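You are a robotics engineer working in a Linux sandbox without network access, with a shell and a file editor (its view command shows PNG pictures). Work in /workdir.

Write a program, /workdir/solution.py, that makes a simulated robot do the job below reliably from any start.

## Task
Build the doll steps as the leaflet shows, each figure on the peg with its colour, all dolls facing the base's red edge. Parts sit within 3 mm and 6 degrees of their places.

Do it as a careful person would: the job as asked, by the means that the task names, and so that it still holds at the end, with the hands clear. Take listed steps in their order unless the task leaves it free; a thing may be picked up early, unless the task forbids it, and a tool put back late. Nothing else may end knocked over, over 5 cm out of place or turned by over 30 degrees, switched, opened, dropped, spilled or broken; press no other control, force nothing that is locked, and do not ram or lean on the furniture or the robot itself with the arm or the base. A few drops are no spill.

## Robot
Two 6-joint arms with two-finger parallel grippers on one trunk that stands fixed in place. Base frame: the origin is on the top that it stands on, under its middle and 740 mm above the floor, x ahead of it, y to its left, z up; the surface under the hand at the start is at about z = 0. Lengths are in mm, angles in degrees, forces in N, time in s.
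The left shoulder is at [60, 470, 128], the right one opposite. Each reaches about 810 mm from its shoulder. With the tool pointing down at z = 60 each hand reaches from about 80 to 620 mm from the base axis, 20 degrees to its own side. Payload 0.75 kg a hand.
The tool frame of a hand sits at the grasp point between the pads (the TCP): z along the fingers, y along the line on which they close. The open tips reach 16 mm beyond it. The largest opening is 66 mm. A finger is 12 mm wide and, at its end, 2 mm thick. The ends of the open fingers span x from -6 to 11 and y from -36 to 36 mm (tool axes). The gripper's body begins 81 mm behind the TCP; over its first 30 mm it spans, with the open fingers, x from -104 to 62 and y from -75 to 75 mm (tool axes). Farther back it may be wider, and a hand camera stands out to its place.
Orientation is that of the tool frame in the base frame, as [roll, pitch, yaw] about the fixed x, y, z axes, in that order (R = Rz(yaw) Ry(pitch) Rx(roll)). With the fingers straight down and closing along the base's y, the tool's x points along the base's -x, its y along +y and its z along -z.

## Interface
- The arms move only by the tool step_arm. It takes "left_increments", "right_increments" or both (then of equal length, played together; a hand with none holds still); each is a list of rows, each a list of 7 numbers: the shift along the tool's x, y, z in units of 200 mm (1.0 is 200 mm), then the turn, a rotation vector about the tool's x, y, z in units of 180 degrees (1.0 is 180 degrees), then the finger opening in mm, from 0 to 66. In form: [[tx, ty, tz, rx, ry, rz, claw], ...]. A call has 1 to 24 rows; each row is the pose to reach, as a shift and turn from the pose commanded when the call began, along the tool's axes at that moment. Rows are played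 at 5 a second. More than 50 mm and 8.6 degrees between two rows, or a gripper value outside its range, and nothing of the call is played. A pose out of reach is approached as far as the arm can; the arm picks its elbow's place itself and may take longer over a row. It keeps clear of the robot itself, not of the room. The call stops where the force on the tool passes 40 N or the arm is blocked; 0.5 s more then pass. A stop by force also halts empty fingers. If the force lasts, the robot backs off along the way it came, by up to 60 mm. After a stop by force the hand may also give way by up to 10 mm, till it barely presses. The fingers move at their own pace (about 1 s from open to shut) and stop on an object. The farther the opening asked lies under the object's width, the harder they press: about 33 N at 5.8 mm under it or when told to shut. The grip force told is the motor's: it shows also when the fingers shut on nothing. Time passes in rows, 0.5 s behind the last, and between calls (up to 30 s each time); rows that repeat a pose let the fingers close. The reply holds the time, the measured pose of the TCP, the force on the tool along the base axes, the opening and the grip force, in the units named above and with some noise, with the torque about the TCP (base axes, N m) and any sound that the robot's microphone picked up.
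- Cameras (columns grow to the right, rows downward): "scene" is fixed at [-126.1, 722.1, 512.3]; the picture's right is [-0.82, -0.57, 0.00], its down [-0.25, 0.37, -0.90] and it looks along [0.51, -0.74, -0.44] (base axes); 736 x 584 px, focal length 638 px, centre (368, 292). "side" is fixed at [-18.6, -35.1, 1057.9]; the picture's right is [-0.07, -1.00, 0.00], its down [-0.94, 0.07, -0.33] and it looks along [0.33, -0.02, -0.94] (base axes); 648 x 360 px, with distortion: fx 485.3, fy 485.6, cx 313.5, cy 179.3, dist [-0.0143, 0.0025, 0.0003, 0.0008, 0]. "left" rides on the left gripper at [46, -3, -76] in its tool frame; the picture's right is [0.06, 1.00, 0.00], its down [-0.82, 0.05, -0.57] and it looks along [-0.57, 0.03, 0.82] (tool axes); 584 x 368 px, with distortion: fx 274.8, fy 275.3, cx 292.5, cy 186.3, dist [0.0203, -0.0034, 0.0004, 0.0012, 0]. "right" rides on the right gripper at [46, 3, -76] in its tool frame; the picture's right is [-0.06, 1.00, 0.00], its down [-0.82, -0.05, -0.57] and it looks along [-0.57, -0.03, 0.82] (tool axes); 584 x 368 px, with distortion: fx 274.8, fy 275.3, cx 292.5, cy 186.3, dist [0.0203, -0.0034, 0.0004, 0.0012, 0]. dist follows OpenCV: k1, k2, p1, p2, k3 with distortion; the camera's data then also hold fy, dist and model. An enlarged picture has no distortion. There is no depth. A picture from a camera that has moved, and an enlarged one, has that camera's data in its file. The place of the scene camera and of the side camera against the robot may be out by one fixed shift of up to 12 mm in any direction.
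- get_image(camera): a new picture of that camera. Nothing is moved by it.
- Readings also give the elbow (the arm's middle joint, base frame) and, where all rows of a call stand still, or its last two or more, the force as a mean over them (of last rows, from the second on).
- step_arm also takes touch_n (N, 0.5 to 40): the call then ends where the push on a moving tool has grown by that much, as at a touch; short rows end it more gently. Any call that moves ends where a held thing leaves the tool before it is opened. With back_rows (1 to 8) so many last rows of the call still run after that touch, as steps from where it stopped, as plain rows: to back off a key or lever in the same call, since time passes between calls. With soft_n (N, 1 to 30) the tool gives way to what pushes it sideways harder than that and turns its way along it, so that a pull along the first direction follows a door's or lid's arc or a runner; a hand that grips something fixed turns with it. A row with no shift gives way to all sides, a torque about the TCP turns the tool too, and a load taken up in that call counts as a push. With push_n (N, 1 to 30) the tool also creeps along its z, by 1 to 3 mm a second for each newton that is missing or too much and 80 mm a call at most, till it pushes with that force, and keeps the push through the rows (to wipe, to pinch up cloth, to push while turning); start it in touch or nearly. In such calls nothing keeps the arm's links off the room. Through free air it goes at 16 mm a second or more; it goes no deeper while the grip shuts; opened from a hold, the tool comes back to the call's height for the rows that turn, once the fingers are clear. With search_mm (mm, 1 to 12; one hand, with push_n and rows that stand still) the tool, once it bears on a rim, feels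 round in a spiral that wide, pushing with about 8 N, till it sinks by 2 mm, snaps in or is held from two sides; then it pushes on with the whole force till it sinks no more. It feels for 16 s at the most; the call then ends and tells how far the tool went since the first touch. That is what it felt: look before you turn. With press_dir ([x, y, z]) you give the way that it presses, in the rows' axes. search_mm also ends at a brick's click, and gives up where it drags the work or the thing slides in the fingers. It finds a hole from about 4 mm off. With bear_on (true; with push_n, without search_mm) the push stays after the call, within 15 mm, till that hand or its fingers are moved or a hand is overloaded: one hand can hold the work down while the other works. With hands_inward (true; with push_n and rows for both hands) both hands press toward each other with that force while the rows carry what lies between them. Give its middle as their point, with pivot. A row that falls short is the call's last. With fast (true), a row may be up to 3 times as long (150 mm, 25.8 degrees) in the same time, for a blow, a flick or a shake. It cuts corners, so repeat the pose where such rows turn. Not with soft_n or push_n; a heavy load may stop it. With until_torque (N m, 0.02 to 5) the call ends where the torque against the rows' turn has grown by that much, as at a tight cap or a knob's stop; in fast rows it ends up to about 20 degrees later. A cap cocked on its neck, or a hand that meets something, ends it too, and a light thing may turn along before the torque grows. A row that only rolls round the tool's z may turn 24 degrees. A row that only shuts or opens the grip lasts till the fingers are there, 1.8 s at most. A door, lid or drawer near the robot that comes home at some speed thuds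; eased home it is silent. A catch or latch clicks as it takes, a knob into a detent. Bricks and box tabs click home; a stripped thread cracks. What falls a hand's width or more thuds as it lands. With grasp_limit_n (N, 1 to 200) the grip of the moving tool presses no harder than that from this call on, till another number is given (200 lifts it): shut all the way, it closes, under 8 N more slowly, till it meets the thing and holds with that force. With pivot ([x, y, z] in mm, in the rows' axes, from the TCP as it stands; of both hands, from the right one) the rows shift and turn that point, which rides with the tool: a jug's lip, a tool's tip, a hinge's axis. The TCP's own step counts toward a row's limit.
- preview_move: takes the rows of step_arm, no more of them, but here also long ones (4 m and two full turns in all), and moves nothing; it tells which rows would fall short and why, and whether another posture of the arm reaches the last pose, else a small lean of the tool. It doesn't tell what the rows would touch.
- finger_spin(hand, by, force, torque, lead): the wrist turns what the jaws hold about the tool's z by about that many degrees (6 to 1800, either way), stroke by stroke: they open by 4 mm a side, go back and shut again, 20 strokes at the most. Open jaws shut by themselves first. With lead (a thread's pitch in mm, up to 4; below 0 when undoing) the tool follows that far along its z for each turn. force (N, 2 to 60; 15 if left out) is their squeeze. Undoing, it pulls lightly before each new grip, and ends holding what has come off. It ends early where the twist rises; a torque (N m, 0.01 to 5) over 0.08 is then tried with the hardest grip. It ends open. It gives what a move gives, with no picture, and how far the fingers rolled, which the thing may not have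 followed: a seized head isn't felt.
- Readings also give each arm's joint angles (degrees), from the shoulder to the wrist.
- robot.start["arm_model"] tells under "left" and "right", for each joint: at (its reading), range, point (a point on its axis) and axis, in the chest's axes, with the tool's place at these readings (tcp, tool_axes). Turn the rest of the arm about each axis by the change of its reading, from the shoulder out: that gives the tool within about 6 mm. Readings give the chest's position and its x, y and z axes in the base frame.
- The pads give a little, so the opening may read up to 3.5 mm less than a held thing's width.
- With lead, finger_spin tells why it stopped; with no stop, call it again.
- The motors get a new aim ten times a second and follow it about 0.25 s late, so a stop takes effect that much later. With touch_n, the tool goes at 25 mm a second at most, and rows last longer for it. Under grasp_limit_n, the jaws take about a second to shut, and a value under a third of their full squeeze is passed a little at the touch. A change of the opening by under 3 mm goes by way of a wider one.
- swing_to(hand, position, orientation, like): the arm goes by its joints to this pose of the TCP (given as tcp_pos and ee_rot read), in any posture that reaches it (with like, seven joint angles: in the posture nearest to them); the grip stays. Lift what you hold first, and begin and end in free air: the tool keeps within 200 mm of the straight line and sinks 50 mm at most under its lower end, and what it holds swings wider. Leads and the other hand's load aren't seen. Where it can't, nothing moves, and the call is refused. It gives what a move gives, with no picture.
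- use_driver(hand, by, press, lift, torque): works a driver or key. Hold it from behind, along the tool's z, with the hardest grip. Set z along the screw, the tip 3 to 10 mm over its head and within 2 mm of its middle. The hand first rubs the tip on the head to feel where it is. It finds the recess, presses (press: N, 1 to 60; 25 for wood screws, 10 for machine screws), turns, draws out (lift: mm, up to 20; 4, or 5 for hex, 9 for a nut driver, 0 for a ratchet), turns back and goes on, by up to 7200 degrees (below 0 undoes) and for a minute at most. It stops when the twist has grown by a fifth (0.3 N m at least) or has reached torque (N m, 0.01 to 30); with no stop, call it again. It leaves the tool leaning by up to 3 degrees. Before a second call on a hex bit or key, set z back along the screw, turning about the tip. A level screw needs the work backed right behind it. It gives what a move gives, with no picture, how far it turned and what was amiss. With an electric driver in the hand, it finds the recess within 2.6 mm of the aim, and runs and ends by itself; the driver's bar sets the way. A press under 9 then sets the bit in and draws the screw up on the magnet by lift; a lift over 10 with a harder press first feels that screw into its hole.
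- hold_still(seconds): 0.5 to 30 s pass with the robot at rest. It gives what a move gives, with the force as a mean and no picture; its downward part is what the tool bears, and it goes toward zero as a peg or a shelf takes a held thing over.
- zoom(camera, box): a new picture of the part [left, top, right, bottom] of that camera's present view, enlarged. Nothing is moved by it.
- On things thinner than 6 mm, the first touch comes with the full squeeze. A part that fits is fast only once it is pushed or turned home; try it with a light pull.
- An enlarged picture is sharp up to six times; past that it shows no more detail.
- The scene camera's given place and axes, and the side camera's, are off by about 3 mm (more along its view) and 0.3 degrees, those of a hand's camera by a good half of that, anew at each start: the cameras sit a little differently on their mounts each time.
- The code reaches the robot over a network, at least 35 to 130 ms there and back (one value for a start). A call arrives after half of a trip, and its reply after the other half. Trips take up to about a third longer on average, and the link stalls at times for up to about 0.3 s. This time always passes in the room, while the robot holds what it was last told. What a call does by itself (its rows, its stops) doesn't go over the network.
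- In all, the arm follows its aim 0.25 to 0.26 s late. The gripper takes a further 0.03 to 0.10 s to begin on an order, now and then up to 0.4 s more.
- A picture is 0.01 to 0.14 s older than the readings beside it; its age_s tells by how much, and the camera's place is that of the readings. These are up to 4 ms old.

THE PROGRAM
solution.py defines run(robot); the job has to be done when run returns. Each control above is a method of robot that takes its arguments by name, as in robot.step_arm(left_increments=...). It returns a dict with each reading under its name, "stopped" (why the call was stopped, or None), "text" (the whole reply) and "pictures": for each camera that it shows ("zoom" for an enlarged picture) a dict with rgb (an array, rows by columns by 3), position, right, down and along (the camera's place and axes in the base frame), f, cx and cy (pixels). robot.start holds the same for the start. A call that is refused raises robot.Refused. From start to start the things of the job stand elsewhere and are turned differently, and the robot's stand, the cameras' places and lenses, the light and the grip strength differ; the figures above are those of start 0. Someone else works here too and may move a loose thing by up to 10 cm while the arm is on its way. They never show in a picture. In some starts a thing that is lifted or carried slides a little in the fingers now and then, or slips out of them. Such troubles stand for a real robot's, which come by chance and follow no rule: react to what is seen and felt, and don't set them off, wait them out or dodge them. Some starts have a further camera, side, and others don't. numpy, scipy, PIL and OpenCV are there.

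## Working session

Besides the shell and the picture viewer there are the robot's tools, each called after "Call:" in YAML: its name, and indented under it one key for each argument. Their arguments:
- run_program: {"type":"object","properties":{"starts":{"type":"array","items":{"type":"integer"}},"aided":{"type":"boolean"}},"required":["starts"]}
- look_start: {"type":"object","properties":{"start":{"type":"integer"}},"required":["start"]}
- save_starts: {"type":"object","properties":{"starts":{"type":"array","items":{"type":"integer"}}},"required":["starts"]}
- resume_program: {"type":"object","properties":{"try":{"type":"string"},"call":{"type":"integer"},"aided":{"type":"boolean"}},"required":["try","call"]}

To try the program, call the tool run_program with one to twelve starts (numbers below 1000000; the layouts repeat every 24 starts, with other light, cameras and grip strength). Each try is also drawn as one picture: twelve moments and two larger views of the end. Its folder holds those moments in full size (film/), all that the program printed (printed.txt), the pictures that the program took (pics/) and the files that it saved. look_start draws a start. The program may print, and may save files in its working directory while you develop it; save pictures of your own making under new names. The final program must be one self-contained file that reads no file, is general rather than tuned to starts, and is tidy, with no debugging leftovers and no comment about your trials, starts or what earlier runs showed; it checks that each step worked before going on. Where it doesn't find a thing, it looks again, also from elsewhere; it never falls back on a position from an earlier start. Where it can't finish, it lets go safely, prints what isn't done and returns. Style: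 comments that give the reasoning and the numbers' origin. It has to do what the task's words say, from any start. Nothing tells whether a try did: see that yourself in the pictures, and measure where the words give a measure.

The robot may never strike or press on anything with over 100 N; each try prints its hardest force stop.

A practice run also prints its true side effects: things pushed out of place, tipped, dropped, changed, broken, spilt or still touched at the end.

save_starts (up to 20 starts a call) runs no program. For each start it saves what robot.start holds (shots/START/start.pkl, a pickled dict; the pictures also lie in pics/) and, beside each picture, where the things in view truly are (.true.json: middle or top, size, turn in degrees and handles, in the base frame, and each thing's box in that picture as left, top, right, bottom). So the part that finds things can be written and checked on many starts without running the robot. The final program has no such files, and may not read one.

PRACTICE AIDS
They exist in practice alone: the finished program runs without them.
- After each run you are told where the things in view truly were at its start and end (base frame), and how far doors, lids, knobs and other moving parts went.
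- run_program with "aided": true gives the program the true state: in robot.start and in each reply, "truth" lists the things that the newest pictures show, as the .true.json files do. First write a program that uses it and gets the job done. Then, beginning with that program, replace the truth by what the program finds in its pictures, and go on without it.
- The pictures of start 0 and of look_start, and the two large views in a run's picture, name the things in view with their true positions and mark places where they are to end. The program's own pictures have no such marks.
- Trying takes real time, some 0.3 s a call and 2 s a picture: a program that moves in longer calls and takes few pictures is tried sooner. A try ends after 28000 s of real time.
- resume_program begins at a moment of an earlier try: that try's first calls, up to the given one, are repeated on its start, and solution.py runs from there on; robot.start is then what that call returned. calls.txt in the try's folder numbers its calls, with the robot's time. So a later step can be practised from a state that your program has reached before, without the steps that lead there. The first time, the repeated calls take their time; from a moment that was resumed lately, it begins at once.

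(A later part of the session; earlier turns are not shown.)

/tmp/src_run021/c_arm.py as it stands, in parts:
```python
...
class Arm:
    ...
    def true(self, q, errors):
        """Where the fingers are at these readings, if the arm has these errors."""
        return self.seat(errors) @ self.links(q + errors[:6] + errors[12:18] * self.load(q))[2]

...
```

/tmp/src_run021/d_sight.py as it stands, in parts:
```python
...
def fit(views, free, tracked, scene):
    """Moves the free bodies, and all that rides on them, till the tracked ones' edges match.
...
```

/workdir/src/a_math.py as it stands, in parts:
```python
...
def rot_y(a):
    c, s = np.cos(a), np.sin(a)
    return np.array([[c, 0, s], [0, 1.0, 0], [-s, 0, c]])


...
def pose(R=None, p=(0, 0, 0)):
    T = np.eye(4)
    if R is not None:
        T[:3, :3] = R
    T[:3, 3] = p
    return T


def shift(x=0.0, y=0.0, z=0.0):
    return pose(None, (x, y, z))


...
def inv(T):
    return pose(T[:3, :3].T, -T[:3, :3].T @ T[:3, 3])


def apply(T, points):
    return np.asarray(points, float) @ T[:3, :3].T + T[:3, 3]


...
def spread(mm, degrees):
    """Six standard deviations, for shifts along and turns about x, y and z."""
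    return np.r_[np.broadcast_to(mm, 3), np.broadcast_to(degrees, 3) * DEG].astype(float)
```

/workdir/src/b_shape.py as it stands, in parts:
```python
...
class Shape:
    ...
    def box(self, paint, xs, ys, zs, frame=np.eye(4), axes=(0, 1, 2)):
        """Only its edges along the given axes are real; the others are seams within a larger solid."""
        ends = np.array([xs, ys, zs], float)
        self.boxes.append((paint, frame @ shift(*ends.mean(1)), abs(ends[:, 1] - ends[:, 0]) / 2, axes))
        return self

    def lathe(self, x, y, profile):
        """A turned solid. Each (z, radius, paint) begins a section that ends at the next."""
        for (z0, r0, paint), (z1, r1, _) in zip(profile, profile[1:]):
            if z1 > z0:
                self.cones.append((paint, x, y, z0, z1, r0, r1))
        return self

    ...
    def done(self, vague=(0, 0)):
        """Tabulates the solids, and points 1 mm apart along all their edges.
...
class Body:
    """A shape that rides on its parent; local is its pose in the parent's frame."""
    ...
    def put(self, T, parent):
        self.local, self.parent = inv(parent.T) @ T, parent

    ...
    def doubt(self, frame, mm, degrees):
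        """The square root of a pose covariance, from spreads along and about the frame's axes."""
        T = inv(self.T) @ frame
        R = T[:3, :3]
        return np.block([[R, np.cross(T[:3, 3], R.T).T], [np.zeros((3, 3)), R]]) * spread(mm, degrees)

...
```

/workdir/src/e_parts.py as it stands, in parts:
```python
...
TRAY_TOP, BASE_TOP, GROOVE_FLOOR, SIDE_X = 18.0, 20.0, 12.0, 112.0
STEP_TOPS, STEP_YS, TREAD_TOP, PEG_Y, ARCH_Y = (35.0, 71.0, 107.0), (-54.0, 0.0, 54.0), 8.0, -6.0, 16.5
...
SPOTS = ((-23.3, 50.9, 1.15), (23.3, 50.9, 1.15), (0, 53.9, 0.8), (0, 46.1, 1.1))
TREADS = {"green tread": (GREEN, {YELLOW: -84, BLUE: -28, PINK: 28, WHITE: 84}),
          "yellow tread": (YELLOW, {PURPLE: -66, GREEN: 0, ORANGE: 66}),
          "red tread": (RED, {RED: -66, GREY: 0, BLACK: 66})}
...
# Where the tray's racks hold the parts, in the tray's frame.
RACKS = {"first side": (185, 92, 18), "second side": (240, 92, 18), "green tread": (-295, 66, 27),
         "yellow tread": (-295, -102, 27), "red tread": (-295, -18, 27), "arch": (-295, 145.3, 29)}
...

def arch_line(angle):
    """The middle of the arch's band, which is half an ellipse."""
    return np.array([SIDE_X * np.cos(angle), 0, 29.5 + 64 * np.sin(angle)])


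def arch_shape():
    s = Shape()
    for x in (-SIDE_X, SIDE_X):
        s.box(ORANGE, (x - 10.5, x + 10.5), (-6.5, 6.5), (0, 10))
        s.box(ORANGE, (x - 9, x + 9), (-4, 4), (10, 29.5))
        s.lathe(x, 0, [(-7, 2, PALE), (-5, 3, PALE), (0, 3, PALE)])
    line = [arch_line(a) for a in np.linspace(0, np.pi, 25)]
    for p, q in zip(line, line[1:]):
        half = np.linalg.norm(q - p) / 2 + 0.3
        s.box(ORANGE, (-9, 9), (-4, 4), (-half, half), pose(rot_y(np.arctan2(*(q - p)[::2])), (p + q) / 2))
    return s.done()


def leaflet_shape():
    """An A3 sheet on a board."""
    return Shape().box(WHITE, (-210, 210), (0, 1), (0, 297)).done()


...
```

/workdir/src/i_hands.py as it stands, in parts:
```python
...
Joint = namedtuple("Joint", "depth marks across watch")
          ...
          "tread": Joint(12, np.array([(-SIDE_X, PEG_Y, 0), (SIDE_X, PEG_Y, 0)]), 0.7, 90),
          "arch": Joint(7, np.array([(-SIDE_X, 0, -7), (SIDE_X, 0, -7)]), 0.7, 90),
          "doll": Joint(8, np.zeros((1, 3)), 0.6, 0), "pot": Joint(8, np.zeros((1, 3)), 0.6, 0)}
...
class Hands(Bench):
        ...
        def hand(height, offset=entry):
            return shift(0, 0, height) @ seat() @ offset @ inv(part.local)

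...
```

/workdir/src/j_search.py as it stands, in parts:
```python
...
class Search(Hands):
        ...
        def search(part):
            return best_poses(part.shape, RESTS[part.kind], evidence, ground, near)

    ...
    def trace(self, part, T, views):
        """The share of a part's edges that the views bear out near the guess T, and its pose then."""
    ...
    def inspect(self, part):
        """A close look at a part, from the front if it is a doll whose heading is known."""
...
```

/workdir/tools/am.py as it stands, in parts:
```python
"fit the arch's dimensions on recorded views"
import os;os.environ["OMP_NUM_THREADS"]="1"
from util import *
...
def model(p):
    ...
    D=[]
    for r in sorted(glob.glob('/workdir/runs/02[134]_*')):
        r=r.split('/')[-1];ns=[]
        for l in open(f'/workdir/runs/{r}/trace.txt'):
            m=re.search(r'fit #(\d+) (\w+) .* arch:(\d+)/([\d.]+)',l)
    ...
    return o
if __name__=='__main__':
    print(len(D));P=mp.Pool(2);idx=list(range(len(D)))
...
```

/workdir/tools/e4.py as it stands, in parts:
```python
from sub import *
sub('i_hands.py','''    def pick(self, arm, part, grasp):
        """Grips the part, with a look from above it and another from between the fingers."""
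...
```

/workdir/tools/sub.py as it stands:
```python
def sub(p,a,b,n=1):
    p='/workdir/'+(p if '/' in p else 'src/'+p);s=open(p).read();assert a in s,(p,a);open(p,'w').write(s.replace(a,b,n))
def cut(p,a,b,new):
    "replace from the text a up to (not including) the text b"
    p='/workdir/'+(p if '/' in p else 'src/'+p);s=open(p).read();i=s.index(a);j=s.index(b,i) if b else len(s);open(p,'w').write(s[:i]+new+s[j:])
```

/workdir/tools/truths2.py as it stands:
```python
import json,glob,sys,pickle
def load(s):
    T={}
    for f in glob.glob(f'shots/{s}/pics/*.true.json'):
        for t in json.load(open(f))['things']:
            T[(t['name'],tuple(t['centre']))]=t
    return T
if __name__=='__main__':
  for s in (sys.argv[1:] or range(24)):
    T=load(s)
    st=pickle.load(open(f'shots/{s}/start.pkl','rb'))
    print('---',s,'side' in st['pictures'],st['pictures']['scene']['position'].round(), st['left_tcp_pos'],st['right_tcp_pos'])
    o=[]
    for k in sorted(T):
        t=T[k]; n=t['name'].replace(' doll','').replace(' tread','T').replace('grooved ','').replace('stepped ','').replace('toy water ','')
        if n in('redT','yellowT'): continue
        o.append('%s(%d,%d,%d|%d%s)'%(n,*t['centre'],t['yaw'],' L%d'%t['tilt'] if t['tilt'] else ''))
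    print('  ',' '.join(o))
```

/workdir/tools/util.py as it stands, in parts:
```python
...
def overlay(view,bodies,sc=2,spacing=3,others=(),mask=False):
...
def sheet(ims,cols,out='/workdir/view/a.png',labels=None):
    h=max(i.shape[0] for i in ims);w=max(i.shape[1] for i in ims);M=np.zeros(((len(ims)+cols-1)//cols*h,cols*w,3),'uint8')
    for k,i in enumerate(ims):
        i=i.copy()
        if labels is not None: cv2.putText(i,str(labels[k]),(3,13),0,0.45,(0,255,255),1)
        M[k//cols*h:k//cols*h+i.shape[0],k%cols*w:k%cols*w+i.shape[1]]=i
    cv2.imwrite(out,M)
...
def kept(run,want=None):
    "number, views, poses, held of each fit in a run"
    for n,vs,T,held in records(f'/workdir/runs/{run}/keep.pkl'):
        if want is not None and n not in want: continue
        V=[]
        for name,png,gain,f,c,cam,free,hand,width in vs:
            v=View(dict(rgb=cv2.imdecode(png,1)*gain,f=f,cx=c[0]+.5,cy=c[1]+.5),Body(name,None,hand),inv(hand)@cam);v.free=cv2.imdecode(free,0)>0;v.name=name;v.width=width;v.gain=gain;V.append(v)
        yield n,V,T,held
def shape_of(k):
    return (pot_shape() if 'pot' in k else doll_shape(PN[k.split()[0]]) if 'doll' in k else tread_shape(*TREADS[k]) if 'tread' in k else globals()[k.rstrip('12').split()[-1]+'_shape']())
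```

View /workdir/view/a.png

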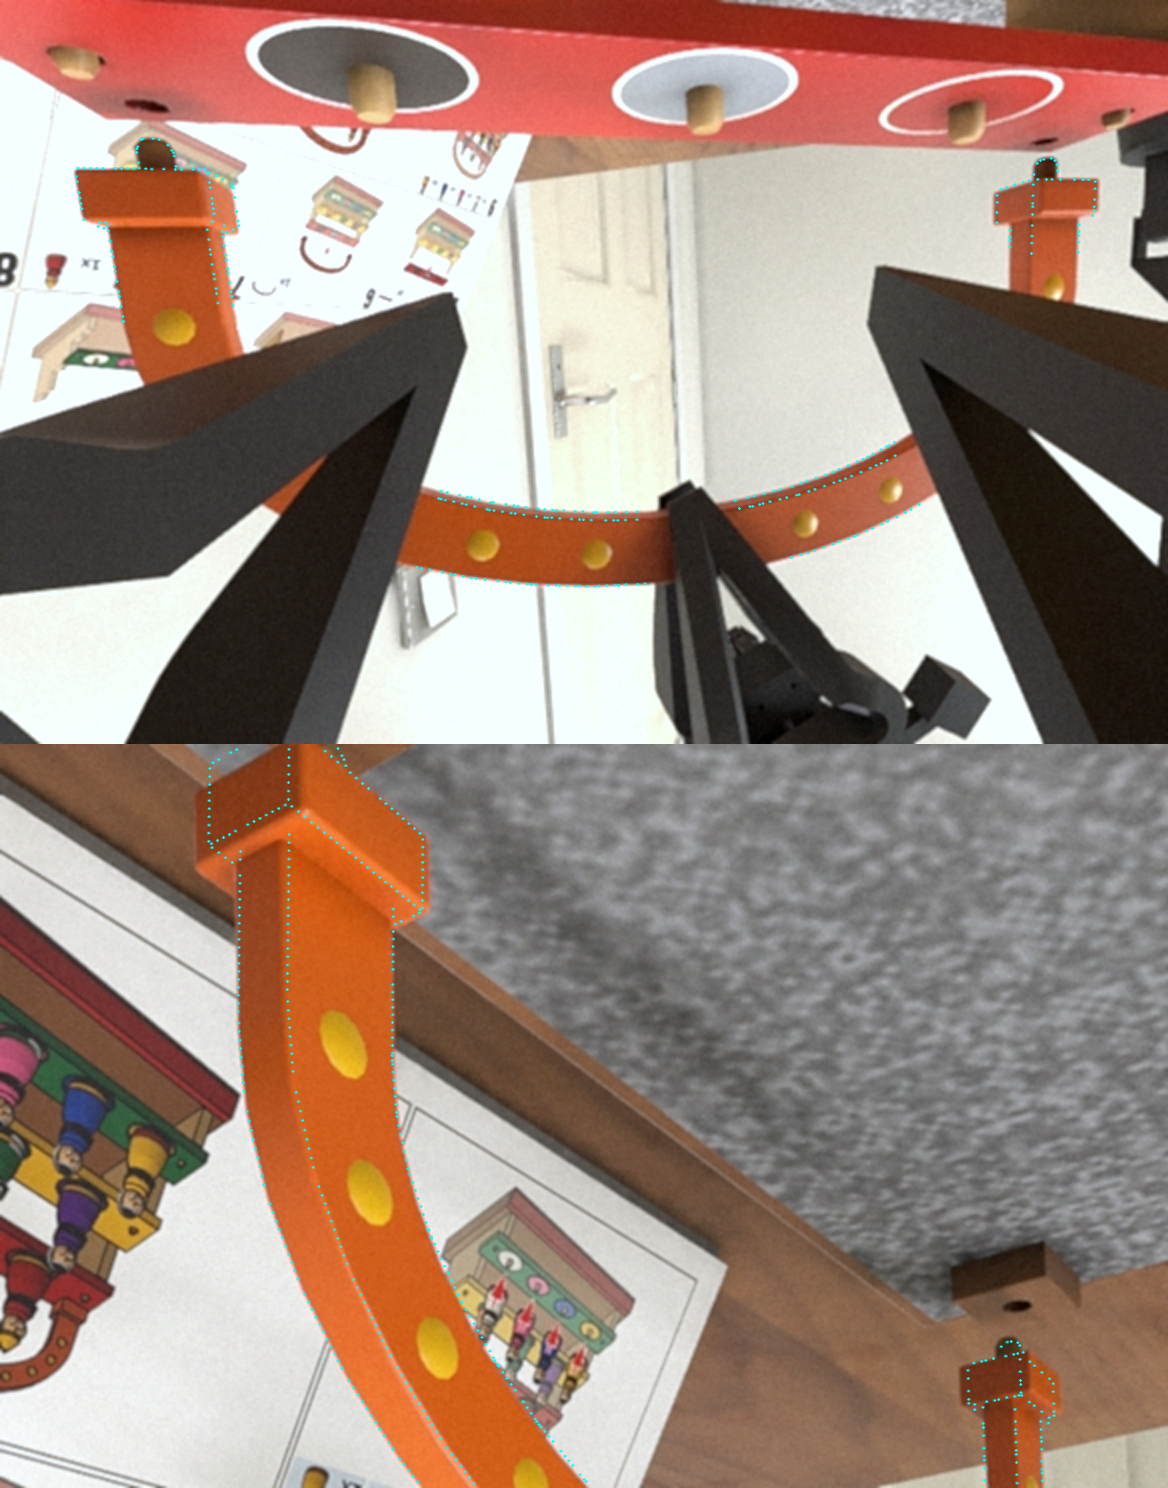

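```bash
cd /workdir/tools; cat > am3.py <<'E'
from am import *
from itertools import product
p=np.array([11,6.5,10,8.5,4,30,63.3,7,3,2,0.])
P=mp.Pool(2);idx=list(range(len(D)))
def E(p):
    o=np.array(sum(P.map(ev,[(p,idx[::2]),(p,idx[1::2])]),[]));return float(round(np.mean(o[:,0]/o[:,2]),3))
R=[]
for fx,fy,fz in product((10,10.5,11),(7,7.5,8,8.5),(8,9,10)):
    p[:3]=fx,fy,fz;R.append((E(p),fx,fy,fz))
R.sort(reverse=True);print(R[:12]);p[:3]=R[0][1:]
print([(z0,h,E(np.r_[p[:5],z0,h-z0,p[7:]])) for z0,h in product((28,30,32),(92.5,93,93.5,94))])
s=model(p);ims=[]
for run,ns in(('024_start35',{106,124}),):
  for n,V,T,held in kept(run,ns):
    v=V[1];b=Body('arch',s,T['arch'])
    for k in(2,.5): fit([v],{b:b.doubt(b.T@shift(0,0,50),k,k/2)},[b],[b])
    I=overlay(v,[b],3,4);ims.append(np.hstack([I[:480,:750],I[:480,-450:] if n<110 else I[-480:,-450:]]))
sheet(ims,1)
E
python3 am3.py
```

```text
[(1.339, 10, 8.5, 9), (1.329, 10.5, 8.5, 9), (1.322, 10.5, 8.5, 10), (1.322, 10, 8.5, 10), (1.315, 10.5, 8, 9), (1.312, 10, 8, 9), (1.298, 11, 8.5, 9), (1.298, 10.5, 7.5, 9), (1.298, 10, 8, 10), (1.297, 10.5, 8, 10), (1.293, 11, 7.5, 9), (1.293, 10, 8.5, 8)]
[(28, 92.5, 1.34), (28, 93, 1.337), (28, 93.5, 1.32), (28, 94, 1.296), (30, 92.5, 1.352), (30, 93, 1.349), (30, 93.5, 1.332), (30, 94, 1.317), (32, 92.5, 1.343), (32, 93, 1.337), (32, 93.5, 1.32), (32, 94, 1.302)]
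```

View /workdir/view/a.png

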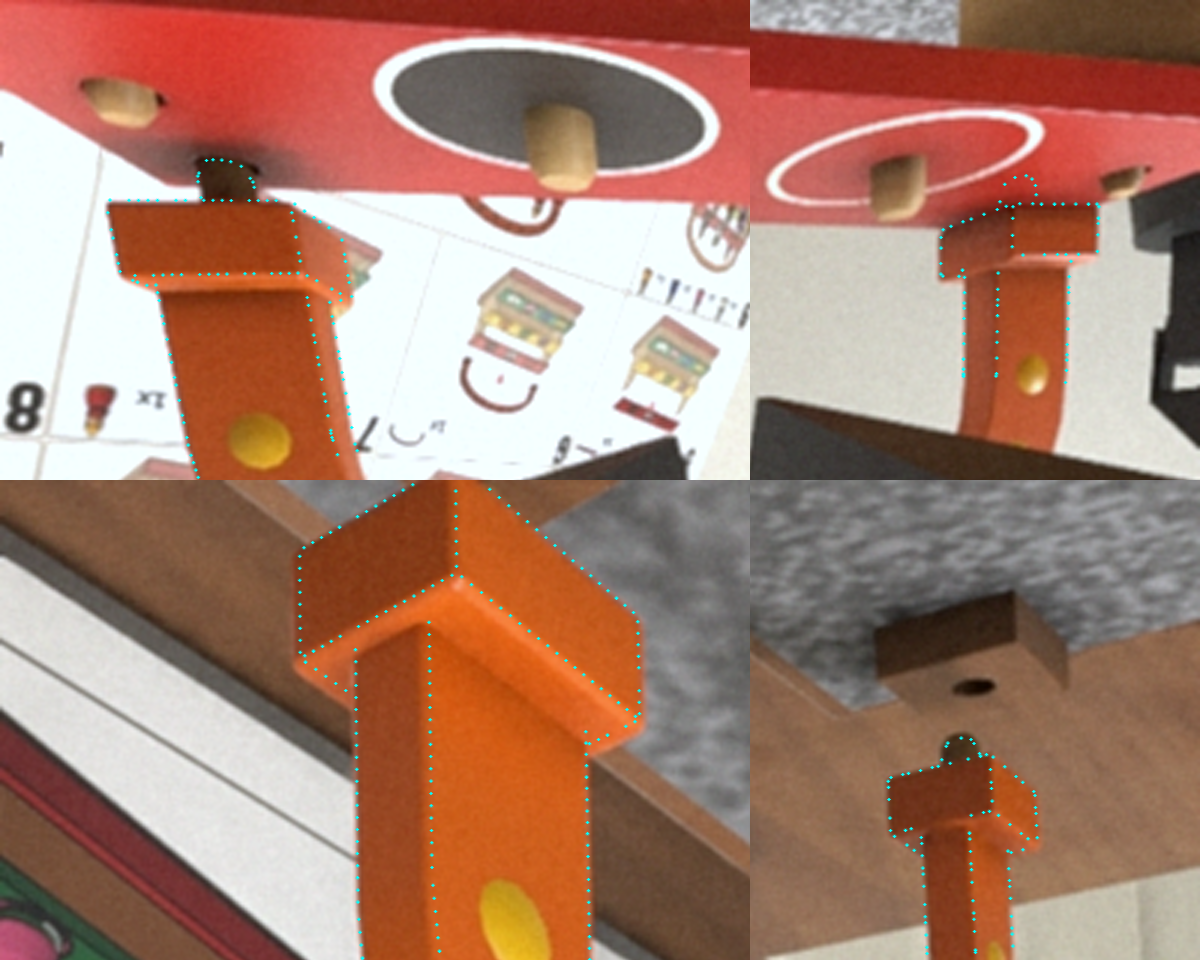

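```bash
cd /workdir/tools; cat > am4.py <<'E'
from am import *
from itertools import product
p=np.array([11,6.5,10,8.5,4,30,62.7,7,3,2,0.])
P=mp.Pool(2);idx=list(range(len(D)))
def E(p):
    o=np.array(sum(P.map(ev,[(p,idx[::2]),(p,idx[1::2])]),[]));return float(round(np.mean(o[:,0]/o[:,2]),3))
R=[]
for fx,fy,fz in product((9.6,10,10.3),(8.5,9,9.4),(9,9.5)):
    p[:3]=fx,fy,fz;R.append((E(p),fx,fy,fz))
R.sort(reverse=True);print(R[:12]);p[:3]=R[0][1:]
names='fx fy fz w t z0 h pl pr tip ex'.split()
for k in (3,4,5,6,7,8,9,10):
    d=np.eye(11)[k]
    if k==5: d[6]=-1;d*=3
    print(names[k],[E(p+s*d) for s in(-1,-.5,-.25,0,.25,.5,1)],flush=True)
E
python3 am4.py; python3 truths2.py 11 | grep -i "arch\|tray\|red tread"
```

```text
[(1.372, 10.3, 9, 9), (1.372, 10, 9, 9.5), (1.371, 10, 9, 9), (1.364, 9.6, 9, 9), (1.358, 10.3, 9, 9.5), (1.352, 10, 8.5, 9), (1.351, 10.3, 8.5, 9), (1.346, 9.6, 9, 9.5), (1.343, 10.3, 8.5, 9.5), (1.333, 10, 9.4, 9), (1.333, 10, 8.5, 9.5), (1.333, 9.6, 8.5, 9)]
w [1.115, 1.246, 1.331, 1.372, 1.353, 1.273, 1.129]
t [1.141, 1.24, 1.31, 1.372, 1.312, 1.225, 1.125]
z0 [1.358, 1.363, 1.376, 1.372, 1.371, 1.365, 1.342]
h [1.356, 1.373, 1.374, 1.372, 1.368, 1.361, 1.343]
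pl [1.362, 1.367, 1.368, 1.372, 1.377, 1.38, 1.379]
pr [1.361, 1.362, 1.369, 1.372, 1.372, 1.369, 1.351]
tip [1.359, 1.365, 1.37, 1.372, 1.374, 1.375, 1.377]
ex [1.311, 1.349, 1.365, 1.372, 1.37, 1.359, 1.318]Traceback (most recent call last):
  File "/workdir/tools/truths2.py", line 11, in <module>
    st=pickle.load(open(f'shots/{s}/start.pkl','rb'))
                   ~~~~^^^^^^^^^^^^^^^^^^^^^^^^^^^^^
FileNotFoundError: [Errno 2] No such file or directory: 'shots/11/start.pkl'
```

```bash
cd /workdir/tools; python3 - <<'E'
from sub import *
cut('e_parts.py','def arch_line(angle):','def leaflet_shape','''def arch_line(angle):
    """The middle of the arch's band, which is half an ellipse on two short legs."""
    return np.array([SIDE_X * np.cos(angle), 0, 30 + 62.5 * np.sin(angle)])


def arch_shape():
    s = Shape()
    for x in (-SIDE_X, SIDE_X):
        s.box(ORANGE, (x - 10, x + 10), (-9, 9), (0, 9)).lathe(x, 0, [(-7.5, 2.2, BROWN), (-5.5, 3, BROWN), (0, 3, BROWN)])
    line = np.array([(SIDE_X, 0, 9), *map(arch_line, np.linspace(0, np.pi, 25)), (-SIDE_X, 0, 9)])
    for p, q in zip(line, line[1:]):
        half, frame = np.linalg.norm(q - p) / 2 + 0.3, pose(rot_y(np.arctan2(*(q - p)[::2])), (p + q) / 2)
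        s.box(ORANGE, (-8.5, 8.5), (-4, 4), (-half, half), frame, axes=[2])
    return s.done()


''')
E
cat > am5.py <<'E'
"refit the arch's insertion views with the present model"
import os;os.environ["OMP_NUM_THREADS"]="1"
from util import *
import re,multiprocessing as mp
np.set_printoptions(precision=1,suppress=True,linewidth=200,sign=' ',floatmode='fixed')
S={k:shape_of(k) for k in('arch','red tread','yellow tread','green tread','first side','second side','base','tray')}
def one(r):
    L=open(f'/workdir/runs/{r}/trace.txt').read().splitlines();want={};last=None;out=[]
    for i,l in enumerate(L):
        m=re.search(r'fit #(\d+) lr .*red_tread:\d\d\d.* arch:',l)
        if m and 'err arch' in L[i+1]: 
            if last=='entered': want[int(m[1])]='BLOCKED' if 'BLOCKED' in L[i+2] else 'in'
            last=int(m[1])
        if ' entered' in l and isinstance(last,int): last='entered'
        if ' take ' in l: last=None
    for n,V,T,held in kept(r,set(want)):
        B={k:Body(k,S[k],T[k]) for k in S};a=B['arch'];a.put(a.T,V[0].hand);seat=B['red tread'].T@shift(0,ARCH_Y,TREAD_TOP)
        pins=np.array([(-112,0,-7),(112,0,-7.)]);old=apply(inv(seat)@a.T,pins)-pins
        for k in(1,.5): res=fit(V,{**{v.hand:np.diag(spread(1.0,.25)) for v in V},a:a.doubt(V[0].hand.T,(1.5,.7,1.5),(1.5,2,1))*k},list(B.values()),list(B.values()))
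        new=apply(inv(seat)@a.T,pins)-pins
        out.append(f'{r} {n:4d} {want[n]:8s} {old.ravel()} {new.ravel()} {res.support[a]:.2f}')
    return out
for o in mp.Pool(2).map(one,[r.split('/')[-1] for r in sorted(glob.glob('/workdir/runs/019_*')+glob.glob('/workdir/runs/02[134]_*'))]): print(*o,sep='\n',end='\n'*bool(o))
E
time python3 am5.py
```

```text
019_start48  101 in       [ 0.5  0.1 -0.4  0.5 -0.1 -0.2] [ 0.0  0.5  0.2  0.0 -0.8  0.6] 0.91
019_start49  118 in       [ 0.5 -0.4 -0.8  0.5  0.4  0.3] [-0.3  0.3  0.1 -0.3 -0.7  0.7] 0.90
019_start52  164 in       [ 0.5  0.6 -0.5  0.5 -0.7 -0.3] [ 0.1  0.8  0.3  0.1 -0.7  0.7] 0.96
019_start53  126 in       [-0.3 -1.1 -0.3 -0.3 -1.5  0.0] [-0.7  0.3  0.1 -0.7 -0.8  0.8] 0.88
019_start57  105 in       [ 0.7  0.0 -0.4  0.7 -0.1 -0.2] [-0.1  0.3  0.1 -0.1 -1.9  0.7] 0.85
019_start58  183 BLOCKED  [ 0.8 -0.1 -0.5  0.6 -1.5  7.3] [ 0.4 -0.0  0.4  0.2 -2.1  8.0] 0.85
019_start58  186 in       [ 0.7  0.5 -1.1  0.7  0.1 -0.1] [ 0.1  0.7 -0.1  0.1 -0.5  0.6] 0.79
019_start64  109 in       [ 0.4 -0.6 -0.3  0.4 -0.5 -0.1] [ 0.1 -0.2  0.2  0.1 -1.1  0.6] 0.87
019_start66  120 in       [ 1.1 -2.3 -0.3  1.1  0.8 -0.0] [ 0.0 -0.2  0.2  0.0 -0.8  0.7] 0.81
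019_start71  126 in       [ 0.6  0.3  1.5  0.6  0.2  1.9] [ 0.1  0.5  2.2  0.1 -0.7  2.5] 0.96
021_start30  112 in       [ 0.7  0.4 -0.9  0.7  0.7 -0.1] [ 0.1  0.7 -0.0  0.1 -0.3  0.6] 0.86
021_start35  107 in       [ 1.4  0.4 -0.4  1.4  3.2 -0.3] [-0.3  0.6  0.2 -0.3 -1.3  0.8] 0.83
021_start39  115 in       [ 0.1 -0.3 -0.9  0.1 -0.1  0.4] [-0.7 -0.1  0.1 -0.7 -1.6  0.7] 0.80
021_start41  111 in       [ 0.3  0.2 -0.4  0.3  0.4 -0.3] [ 0.2 -0.3  0.4  0.2 -0.2  0.4] 0.92
021_start43   95 BLOCKED  [ 0.8 -0.9 -0.5  0.6 -3.2  7.5] [ 0.2 -0.2  0.6  0.1 -3.2  8.1] 0.96
021_start43   99 in       [ 0.5  0.0 -0.5  0.5 -0.1 -0.1] [-0.1  0.5  0.4 -0.1 -0.3  0.7] 0.94
021_start50  105 BLOCKED  [ 0.8  1.4  7.6  0.8  0.3  6.8] [-0.1  1.8  7.9 -0.2 -2.3  7.9] 0.96
021_start50  109 in       [ 1.0 -0.5 -0.0  1.0  0.9 -0.5] [-0.0  0.7  0.2 -0.0 -1.6  0.6] 0.90
021_start55  138 in       [ 0.5 -0.5 -0.5  0.5  0.6 -0.3] [-0.3 -0.2 -0.0 -0.3 -1.5  0.6] 0.86
021_start72  108 in       [ 1.6  0.1  0.4  1.6  3.6 -0.8] [ 0.3  0.1  0.3  0.3 -0.2  0.6] 0.84
023_start35  176 in       [ 0.3 -0.2 -0.9  0.3 -0.3 -0.7] [ 0.7 -0.4  0.5  0.7  0.6  0.4] 0.86
023_start39  139 in       [ 0.3 -0.4 -0.9  0.3  0.7  0.2] [-0.5 -0.1 -0.0 -0.5 -1.3  0.6] 0.82
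023_start53  167 BLOCKED  [ 0.1 -1.3  6.8 -0.0 -1.7  0.1] [ 0.5 -1.2  7.8  0.4 -0.3  1.0] 0.83
023_start53  170 in       [-0.0  0.3 -0.4 -0.0 -0.9 -1.1] [ 0.1  0.2  0.6  0.1 -0.0  0.5] 0.87
023_start62  142 in       [ 0.4 -0.3 -0.8  0.4  0.2  0.1] [-0.1 -0.1 -0.0 -0.1 -0.7  0.7] 0.88
024_start12  126 in       [ 0.4  0.2 -0.5  0.4  0.4 -0.3] [-0.4  0.2  0.1 -0.4 -1.6  0.6] 0.88
024_start35  106 BLOCKED  [ 0.7 -2.2  0.2  0.6  0.2  6.8] [-0.5  0.2  0.4 -0.6 -2.6  8.2] 0.83
024_start35  110 BLOCKED  [ 0.7 -0.1  1.0  0.6  0.8  6.5] [-0.5  0.4  0.3 -0.7 -3.1  8.2] 0.81
024_start35  115 BLOCKED  [ 1.9  8.2  2.1  1.9  5.5  5.4] [-0.3  0.1  1.0 -0.5 -3.3  8.2] 0.82
024_start35  121 BLOCKED  [ 0.8  0.4 -1.7  0.6 -1.7  7.4] [ 0.1  0.2  0.4 -0.1 -2.8  8.3] 0.81
024_start35  169 in       [ 0.1  0.3 -0.4  0.1 -0.4 -1.1] [ 0.7 -0.5  0.4  0.7  0.4  0.6] 0.87
024_start39  117 in       [ 0.2  0.3 -0.2  0.2  1.4 -0.5] [-0.8  0.9  0.1 -0.8 -1.4  0.7] 0.82
024_start43   99 in       [ 0.9 -0.2 -0.9  0.9  0.0  0.4] [ 0.1  0.4  0.2  0.1 -0.8  0.8] 0.97
024_start57  108 in       [ 0.3  0.8 -0.4  0.3 -0.2 -0.3] [ 0.3  0.8  0.4  0.3  0.5  0.5] 0.91
024_start64  124 in       [ 0.0  1.2 -0.4  0.0  0.7 -0.1] [ 0.2  0.7  0.6  0.2  0.9  0.3] 0.89
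024_start65  117 in       [ 0.2  0.3 -0.4  0.2  0.5 -0.0] [-0.5  1.0  0.1 -0.5 -1.2  0.8] 0.89
024_start68  227 in       [-0.0 -1.3 -1.2 -0.0 -1.0  0.4] [-0.3  0.6  0.6 -0.3  0.3  0.5] 0.90
real	0m15.685s
user	0m20.258s
sys	0m2.443s
```

```bash
cd /workdir/tools; cat > am6.py <<'E'
import os;os.environ["OMP_NUM_THREADS"]="1"
from util import *
from am import model
import re,multiprocessing as mp
np.set_printoptions(precision=2,suppress=True,linewidth=200,sign=' ',floatmode='fixed')
S={k:shape_of(k) for k in('arch','red tread','yellow tread','green tread','first side','second side','base','tray')}
def load(r):
    L=open(f'/workdir/runs/{r}/trace.txt').read().splitlines();want={};last=None
    for i,l in enumerate(L):
        m=re.search(r'fit #(\d+) lr .*red_tread:\d\d\d.* arch:',l)
        if m and 'err arch' in L[i+1]: 
            if last=='entered' and 'BLOCKED' not in L[i+2]: want[int(m[1])]=1
            last=int(m[1])
        if ' entered' in l and isinstance(last,int): last='entered'
        if ' take ' in l: last=None
    return list(kept(r,set(want)))
if not os.path.exists('/tmp/archin.pkl'): pickle.dump(sum((load(r.split('/')[-1]) for r in sorted(glob.glob('/workdir/runs/019_*')+glob.glob('/workdir/runs/02[134]_*'))),[]),open('/tmp/archin.pkl','wb'))
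C=pickle.load(open('/tmp/archin.pkl','rb'))
def one(p):
    S['arch']=model(p);o=[]
    for n,V,T,held in C:
        keep=[v.hand.local for v in V]
        B={k:Body(k,S[k],T[k]) for k in S};a=B['arch'];a.put(a.T,V[0].hand);seat=B['red tread'].T@shift(0,ARCH_Y,TREAD_TOP)
        pins=np.array([(-112,0,-7),(112,0,-7.)])
        for k in(1,1): res=fit(V,{**{v.hand:np.diag(spread(1.0,.25)) for v in V},a:a.doubt(V[0].hand.T,(1.5,.7,1.5),(1.5,2,1))*k},list(B.values()),list(B.values()))
        o.append(np.r_[(apply(inv(seat)@a.T,pins)-pins).ravel(),res.support[a]])
        for v,h in zip(V,keep): v.hand.local=h
    o=np.array(o);return f'{p} {np.median(o,0)} {o.std(0)[[0,1,4]]}'
if __name__=='__main__':
  PS=[np.array(p,float) for p in eval(sys.argv[1])]
  for o in mp.Pool(2).map(one,PS): print(o)
E
time python3 am6.py "[(10,9,9,8.5,4,30,62.5,7.5,3,2.2,0),(10,9,9.5,8.5,4,30.5,62.5,7.5,3,2.2,0),(10,9,10,8.5,4,31,62,7.5,3,2.2,0),(10.3,9,9.5,8.5,4,30,63,7.5,3,2.2,0),(10,8.8,9.5,8.5,4,30.5,62.5,7.5,3,2.2,0),(10,9,9.5,8.5,3.9,30.5,62.5,7.5,3,2.2,0),(10,9,9.5,8.6,4.1,30.5,62.5,7.5,3,2.2,0),(9.8,8.8,9.5,8.5,4,30,63,8,3,2.2,0)]"
```

```text
[ 10.00   9.00   9.00   8.50   4.00  30.00  62.50   7.50   3.00   2.20   0.00] [-0.01  0.35  0.17 -0.01 -0.81  0.66  0.88] [ 0.37  0.42  0.75]
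[ 10.00   9.00   9.50   8.50   4.00  30.50  62.50   7.50   3.00   2.20   0.00] [ 0.05  0.37 -0.21  0.05 -0.57  0.28  0.88] [ 0.33  0.44  0.63]
[ 10.00   9.00  10.00   8.50   4.00  31.00  62.00   7.50   3.00   2.20   0.00] [-0.04  0.35 -0.22 -0.05 -0.70  0.04  0.86] [ 0.46  0.50  0.95]
[ 10.30   9.00   9.50   8.50   4.00  30.00  63.00   7.50   3.00   2.20   0.00] [ 0.14  0.28 -0.10  0.14 -0.34  0.23  0.87] [ 0.30  0.39  0.51]
[ 10.00   8.80   9.50   8.50   4.00  30.50  62.50   7.50   3.00   2.20   0.00] [ 0.01  0.34 -0.25 -0.00 -0.68  0.25  0.88] [ 0.34  0.45  0.66]
[ 10.00   9.00   9.50   8.50   3.90  30.50  62.50   7.50   3.00   2.20   0.00] [ 0.10  0.26 -0.10  0.10 -0.45  0.24  0.88] [ 0.34  0.45  0.66]
[ 10.00   9.00   9.50   8.60   4.10  30.50  62.50   7.50   3.00   2.20   0.00] [ 0.09  0.39 -0.18  0.09 -0.51  0.24  0.88] [ 0.30  0.42  0.58]
[  9.80   8.80   9.50   8.50   4.00  30.00  63.00   8.00   3.00   2.20   0.00] [ 0.01  0.32 -0.21 -0.01 -0.81  0.30  0.88] [ 0.34  0.45  0.71]
real	1m8.982s
user	2m9.547s
sys	0m1.293s
```

```bash
cd /workdir/tools; python3 - <<'E'
from sub import *
sub('e_parts.py','30 + 62.5 * np.sin(angle)','30 + 63 * np.sin(angle)')
sub('e_parts.py','''        s.box(ORANGE, (x - 10, x + 10), (-9, 9), (0, 9)).lathe(x, 0, [(-7.5, 2.2, BROWN), (-5.5, 3, BROWN), (0, 3, BROWN)])
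    line = np.array([(SIDE_X, 0, 9), *map(arch_line, np.linspace(0, np.pi, 25)), (-SIDE_X, 0, 9)])''','''        s.box(ORANGE, (x - 10.3, x + 10.3), (-9, 9), (0, 9.5))
        s.lathe(x, 0, [(-7.5, 2.2, BROWN), (-5.5, 3, BROWN), (0, 3, BROWN)])
    line = np.array([(SIDE_X, 0, 9.5), *map(arch_line, np.linspace(0, np.pi, 25)), (-SIDE_X, 0, 9.5)])''')
sub('i_hands.py','"arch": Joint(7, np.array([(-SIDE_X, 0, -7), (SIDE_X, 0, -7)]), 0.7, 90)','"arch": Joint(7.5, np.array([(-SIDE_X, 0, -7.5), (SIDE_X, 0, -7.5)]), 0.6, 90)')
E
cat >> ins.py <<'E'
print()
for k in('first side','second side','green tread','yellow tread','red tread','arch','doll','pot'):
    R=[r for r in rec if k in r[2] and r[5]];A=np.array([r[4] for r in R]);E=np.array([r[3] for r in R])
    print(k,len(R),'in: med',np.median(A,0),'sd',1.48*np.median(abs(A-np.median(A,0)),0),' entered',np.median(E,0),1.48*np.median(abs(E-np.median(E,0)),0))
E
python3 ins.py 019 020 021 022 023 024 | tail -8
```

```text
first side 35 in: med [ 0.48 -0.18 -0.2   0.11 -0.15 -0.09] sd [0.27 0.41 0.27 0.28 0.21 0.15]  entered [ 0.12  0.73  6.04  1.04 -0.14 -0.04] [0.55 1.32 1.21 0.46 0.36 0.21]
second side 39 in: med [ 0.14  0.27 -0.2   0.06 -0.14 -0.03] sd [0.38 0.31 0.19 0.1  0.18 0.19]  entered [ 0.16  1.08  5.6   1.12 -0.16  0.04] [0.25 0.78 1.49 0.33 0.21 0.16]
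green tread 32 in: med [ 0.06  0.2   0.43 -0.07 -0.72  0.07] sd [0.42 0.45 0.25 0.15 0.66 0.12]  entered [-0.31  0.18  7.12  0.15  0.54  0.03] [0.58 0.42 1.87 0.35 0.33 0.12]
yellow tread 31 in: med [-0.06 -0.09  0.34 -0.09 -0.67  0.03] sd [0.47 0.44 0.13 0.13 0.47 0.1 ]  entered [ 0.04 -0.02  7.39  0.19  0.47 -0.01] [0.58 0.3  1.39 0.27 0.34 0.13]
red tread 29 in: med [ 0.15 -0.07  0.37 -0.08 -0.62 -0.04] sd [0.31 0.27 0.19 0.16 0.3  0.13]  entered [ 0.55 -0.16  7.77  0.07  0.23 -0.06] [0.5  0.22 0.62 0.3  0.22 0.1 ]
arch 29 in: med [ 0.42  0.03 -0.33 -0.04 -0.07  0.05] sd [0.36 0.36 0.12 0.36 0.06 0.22]  entered [ 0.37 -0.24  2.06  0.1   0.29 -0.02] [0.4  0.53 1.33 0.24 0.28 0.15]
doll 225 in: med [-0.11  0.35  0.31 -0.1   0.08 -0.01] sd [0.31 0.24 0.1  0.34 0.21 0.22]  entered [ 0.03  0.23  4.57 -0.18 -0.09  0.05] [0.44 0.74 1.79 0.43 0.3  0.25]
pot 25 in: med [-0.01  0.29 -0.3  -0.02 -0.12  0.03] sd [0.24 0.24 0.04 0.22 0.13 0.13]  entered [-0.01  0.2   3.61 -0.41  0.   -0.07] [0.52 0.83 1.95 0.46 0.27 0.16]
```

```bash
cd /workdir/tools; cat > sm.py <<'E'
"dimension scan of side and base on insertion views"
import os;os.environ["OMP_NUM_THREADS"]="1"
from util import *
import re,multiprocessing as mp
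np.set_printoptions(precision=3,suppress=True,linewidth=200,floatmode='fixed')
def side(t=4.5,L=81,h0=35,h1=71,h2=107,e0=-27,e1=27,py=-6,pr=3,ph=12):
    s=Shape()
    for y,a,b,top in zip(STEP_YS,(-L,e0,e1),(e0,e1,L),(h0,h1,h2)):
        s.box(PALE,(-t,t),(a,b),(0,top));s.lathe(0,y+py,[(top,pr,PALE),(top+ph-3,pr,PALE),(top+ph,1.7,PALE)])
    return s.done()
def base(W=128,D=93,gi=107,go=117,gl=81.6,red=82.7,fl=12,top=20):
    s=Shape().box(RED,(-W,W),(-D,-red),(0,top));s.box(WOOD,(-W,W),(-red,-gl),(0,top)).box(WOOD,(-W,W),(gl,D),(0,top)).box(WOOD,(-gi,gi),(-gl,gl),(0,top))
    for k in(-1,1): s.box(WOOD,(gi*k,go*k),(-gl,gl),(0,fl)).box(WOOD,(go*k,W*k),(-gl,gl),(0,top))
    return s.done()
if not os.path.exists('/tmp/sideviews.pkl'):
    D=[]
    for r in sorted(glob.glob('/workdir/runs/02[14]_*')):
        r=r.split('/')[-1];ns={}
        for l in open(f'/workdir/runs/{r}/trace.txt'):
            m=re.search(r'fit #(\d+) rl .* (first|second)_side:(\d\d\d)/([\d.]+) .*base:\d\d\d',l)
            if m and float(m[4])>.7: ns.setdefault(m[2],[]).append(int(m[1]))
        want={v[len(v)//2]:k for k,v in ns.items()}
        for n,V,T,held in kept(r,set(want)): D+=[(v,held[0],T) for v in V if held and 'side' in held[0]]
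    pickle.dump(D,open('/tmp/sideviews.pkl','wb'))
D=pickle.load(open('/tmp/sideviews.pkl','rb'))
def ev(a):
    what,kw=a;S=side(**kw) if what=='side' else side();B=base(**kw) if what=='base' else base();o=[]
    for v,name,T in D:
        s=Body('s',S,T[name]);b=Body('b',B,T['base']);o2=Body('o',S,T['first side' if name!='first side' else 'second side']);x=s if what=='side' else b
        r=fit([v],{x:x.doubt(x.T,1,.5)},[x],[s,b,o2])
        if r.seen[x]>20: o.append((r.score,r.seen[x]))
    o=np.array(o);return o[:,0].sum()/o[:,1].sum()
import inspect
P=mp.Pool(2);print(len(D))
for what,f in(('side',side),('base',base)):
    for k,p in inspect.signature(f).parameters.items():
        print(what,k,p.default,np.array(P.map(ev,[(what,{k:p.default+d}) for d in(-.8,-.4,-.2,0,.2,.4,.8)])),flush=True)
E
time timeout 570 python3 sm.py
```

```text
72
side t 4.5 [1.230 1.324 1.375 1.390 1.346 1.261 1.187]
side L 81 [1.391 1.396 1.396 1.390 1.382 1.380 1.359]
side h0 35 [1.361 1.380 1.386 1.390 1.394 1.401 1.397]
side h1 71 [1.369 1.382 1.387 1.390 1.391 1.395 1.381]
side h2 107 [1.368 1.385 1.388 1.390 1.390 1.393 1.392]
side e0 -27 [1.340 1.380 1.383 1.390 1.395 1.399 1.374]
side e1 27 [1.390 1.392 1.390 1.390 1.389 1.394 1.391]
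side py -6 [1.389 1.396 1.394 1.390 1.382 1.375 1.359]
side pr 3 [1.320 1.344 1.364 1.390 1.389 1.370 1.346]
side ph 12 [1.395 1.391 1.391 1.390 1.389 1.386 1.379]
base W 128 [1.395 1.398 1.392 1.392 1.384 1.376 1.364]
base D 93 [1.341 1.374 1.384 1.392 1.390 1.384 1.374]
base gi 107 [1.362 1.378 1.388 1.392 1.393 1.390 1.378]
base go 117 [1.358 1.380 1.387 1.392 1.392 1.386 1.364]
base gl 81.6 [1.384 1.387 1.394 1.392 1.388 1.387 1.383]
base red 82.7 [1.361 1.366 1.381 1.392 1.395 1.387 1.370]
base fl 12 [1.390 1.392 1.392 1.392 1.392 1.391 1.392]
base top 20 [1.447 1.436 1.418 1.392 1.369 1.358 1.351]
real	1m51.424s
user	3m9.829s
sys	0m1.322s
```

```bash
cd /workdir; python3 - <<'E'
import json,glob
seen=set()
for f in glob.glob('shots/0/pics/*.true.json'):
    for t in json.load(open(f))['things']:
        if t['name'] not in seen: seen.add(t['name']);print({k:v for k,v in t.items() if k!='box'})
E
cd tools; sed -i 's/^for what,f in/if len(sys.argv)>1:\n    for kw in eval(sys.argv[2]): print(kw,P.map(ev,[(sys.argv[1],kw)])[0].round(3),flush=True)\n    sys.exit()\nfor what,f in/' sm.py; python3 sm.py base "[dict(top=t) for t in (17.5,18,18.5,19,19.5)]"
```

```text
{'name': 'grooved base', 'centre': [342.0, 3.0, 28.0], 'size': [256.0, 186.0, 20.0], 'yaw': -90.0, 'tilt': 0, 'foot_top_z': [18.0, 38.0]}
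{'name': 'stepped side', 'centre': [433.0, -183.0, 78.0], 'size': [9.0, 162.0, 119.0], 'yaw': -90.0, 'tilt': 0, 'foot_top_z': [18.0, 137.0]}
{'name': 'green tread', 'centre': [411.0, 298.0, 35.0], 'size': [248.0, 52.0, 16.0], 'yaw': -90.0, 'tilt': 0, 'foot_top_z': [27.0, 43.0]}
{'name': 'yellow doll', 'centre': [185.0, 59.0, 30.0], 'size': [30.0, 30.0, 59.0], 'yaw': 30.0, 'tilt': 0, 'foot_top_z': [0.0, 60.0]}
{'name': 'blue doll', 'centre': [248.0, -283.0, 48.0], 'size': [30.0, 30.0, 59.0], 'yaw': -171.0, 'tilt': 0, 'foot_top_z': [18.0, 78.0]}
{'name': 'pink doll', 'centre': [465.0, -418.0, 48.0], 'size': [30.0, 30.0, 59.0], 'yaw': -117.0, 'tilt': 0, 'foot_top_z': [18.0, 78.0]}
{'name': 'white doll', 'centre': [148.0, -77.0, 30.0], 'size': [30.0, 30.0, 59.0], 'yaw': 142.0, 'tilt': 0, 'foot_top_z': [0.0, 60.0]}
{'name': 'yellow tread', 'centre': [243.0, 299.0, 35.0], 'size': [248.0, 52.0, 16.0], 'yaw': -90.0, 'tilt': 0, 'foot_top_z': [27.0, 43.0]}
{'name': 'purple doll', 'centre': [319.0, -422.0, 48.0], 'size': [30.0, 30.0, 59.0], 'yaw': -26.0, 'tilt': 0, 'foot_top_z': [18.0, 78.0]}
{'name': 'green doll', 'centre': [157.0, -197.0, 12.0], 'size': [30.0, 30.0, 59.0], 'yaw': 64.0, 'tilt': 98, 'foot_top_z': [-10.0, 34.0]}
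{'name': 'orange doll', 'centre': [509.0, 26.0, 48.0], 'size': [30.0, 30.0, 59.0], 'yaw': -141.0, 'tilt': 0, 'foot_top_z': [18.0, 78.0]}
{'name': 'red tread', 'centre': [327.0, 298.0, 35.0], 'size': [248.0, 52.0, 16.0], 'yaw': -90.0, 'tilt': 0, 'foot_top_z': [27.0, 43.0]}
{'name': 'red doll', 'centre': [187.0, -462.0, 35.0], 'size': [30.0, 30.0, 69.0], 'yaw': -176.0, 'tilt': 0, 'foot_top_z': [0.0, 69.0]}
{'name': 'toy water pot', 'centre': [124.0, -231.0, 13.0], 'size': [34.0, 33.0, 60.0], 'yaw': -96.0, 'tilt': 104, 'foot_top_z': [-10.0, 37.0]}
{'name': 'black doll', 'centre': [130.0, -149.0, 35.0], 'size': [30.0, 30.0, 69.0], 'yaw': 120.0, 'tilt': 0, 'foot_top_z': [0.0, 69.0]}
72
{'top': 17.5} 1.292
{'top': 18} 1.306
{'top': 18.5} 1.372
{'top': 19} 1.434
{'top': 19.5} 1.442
```

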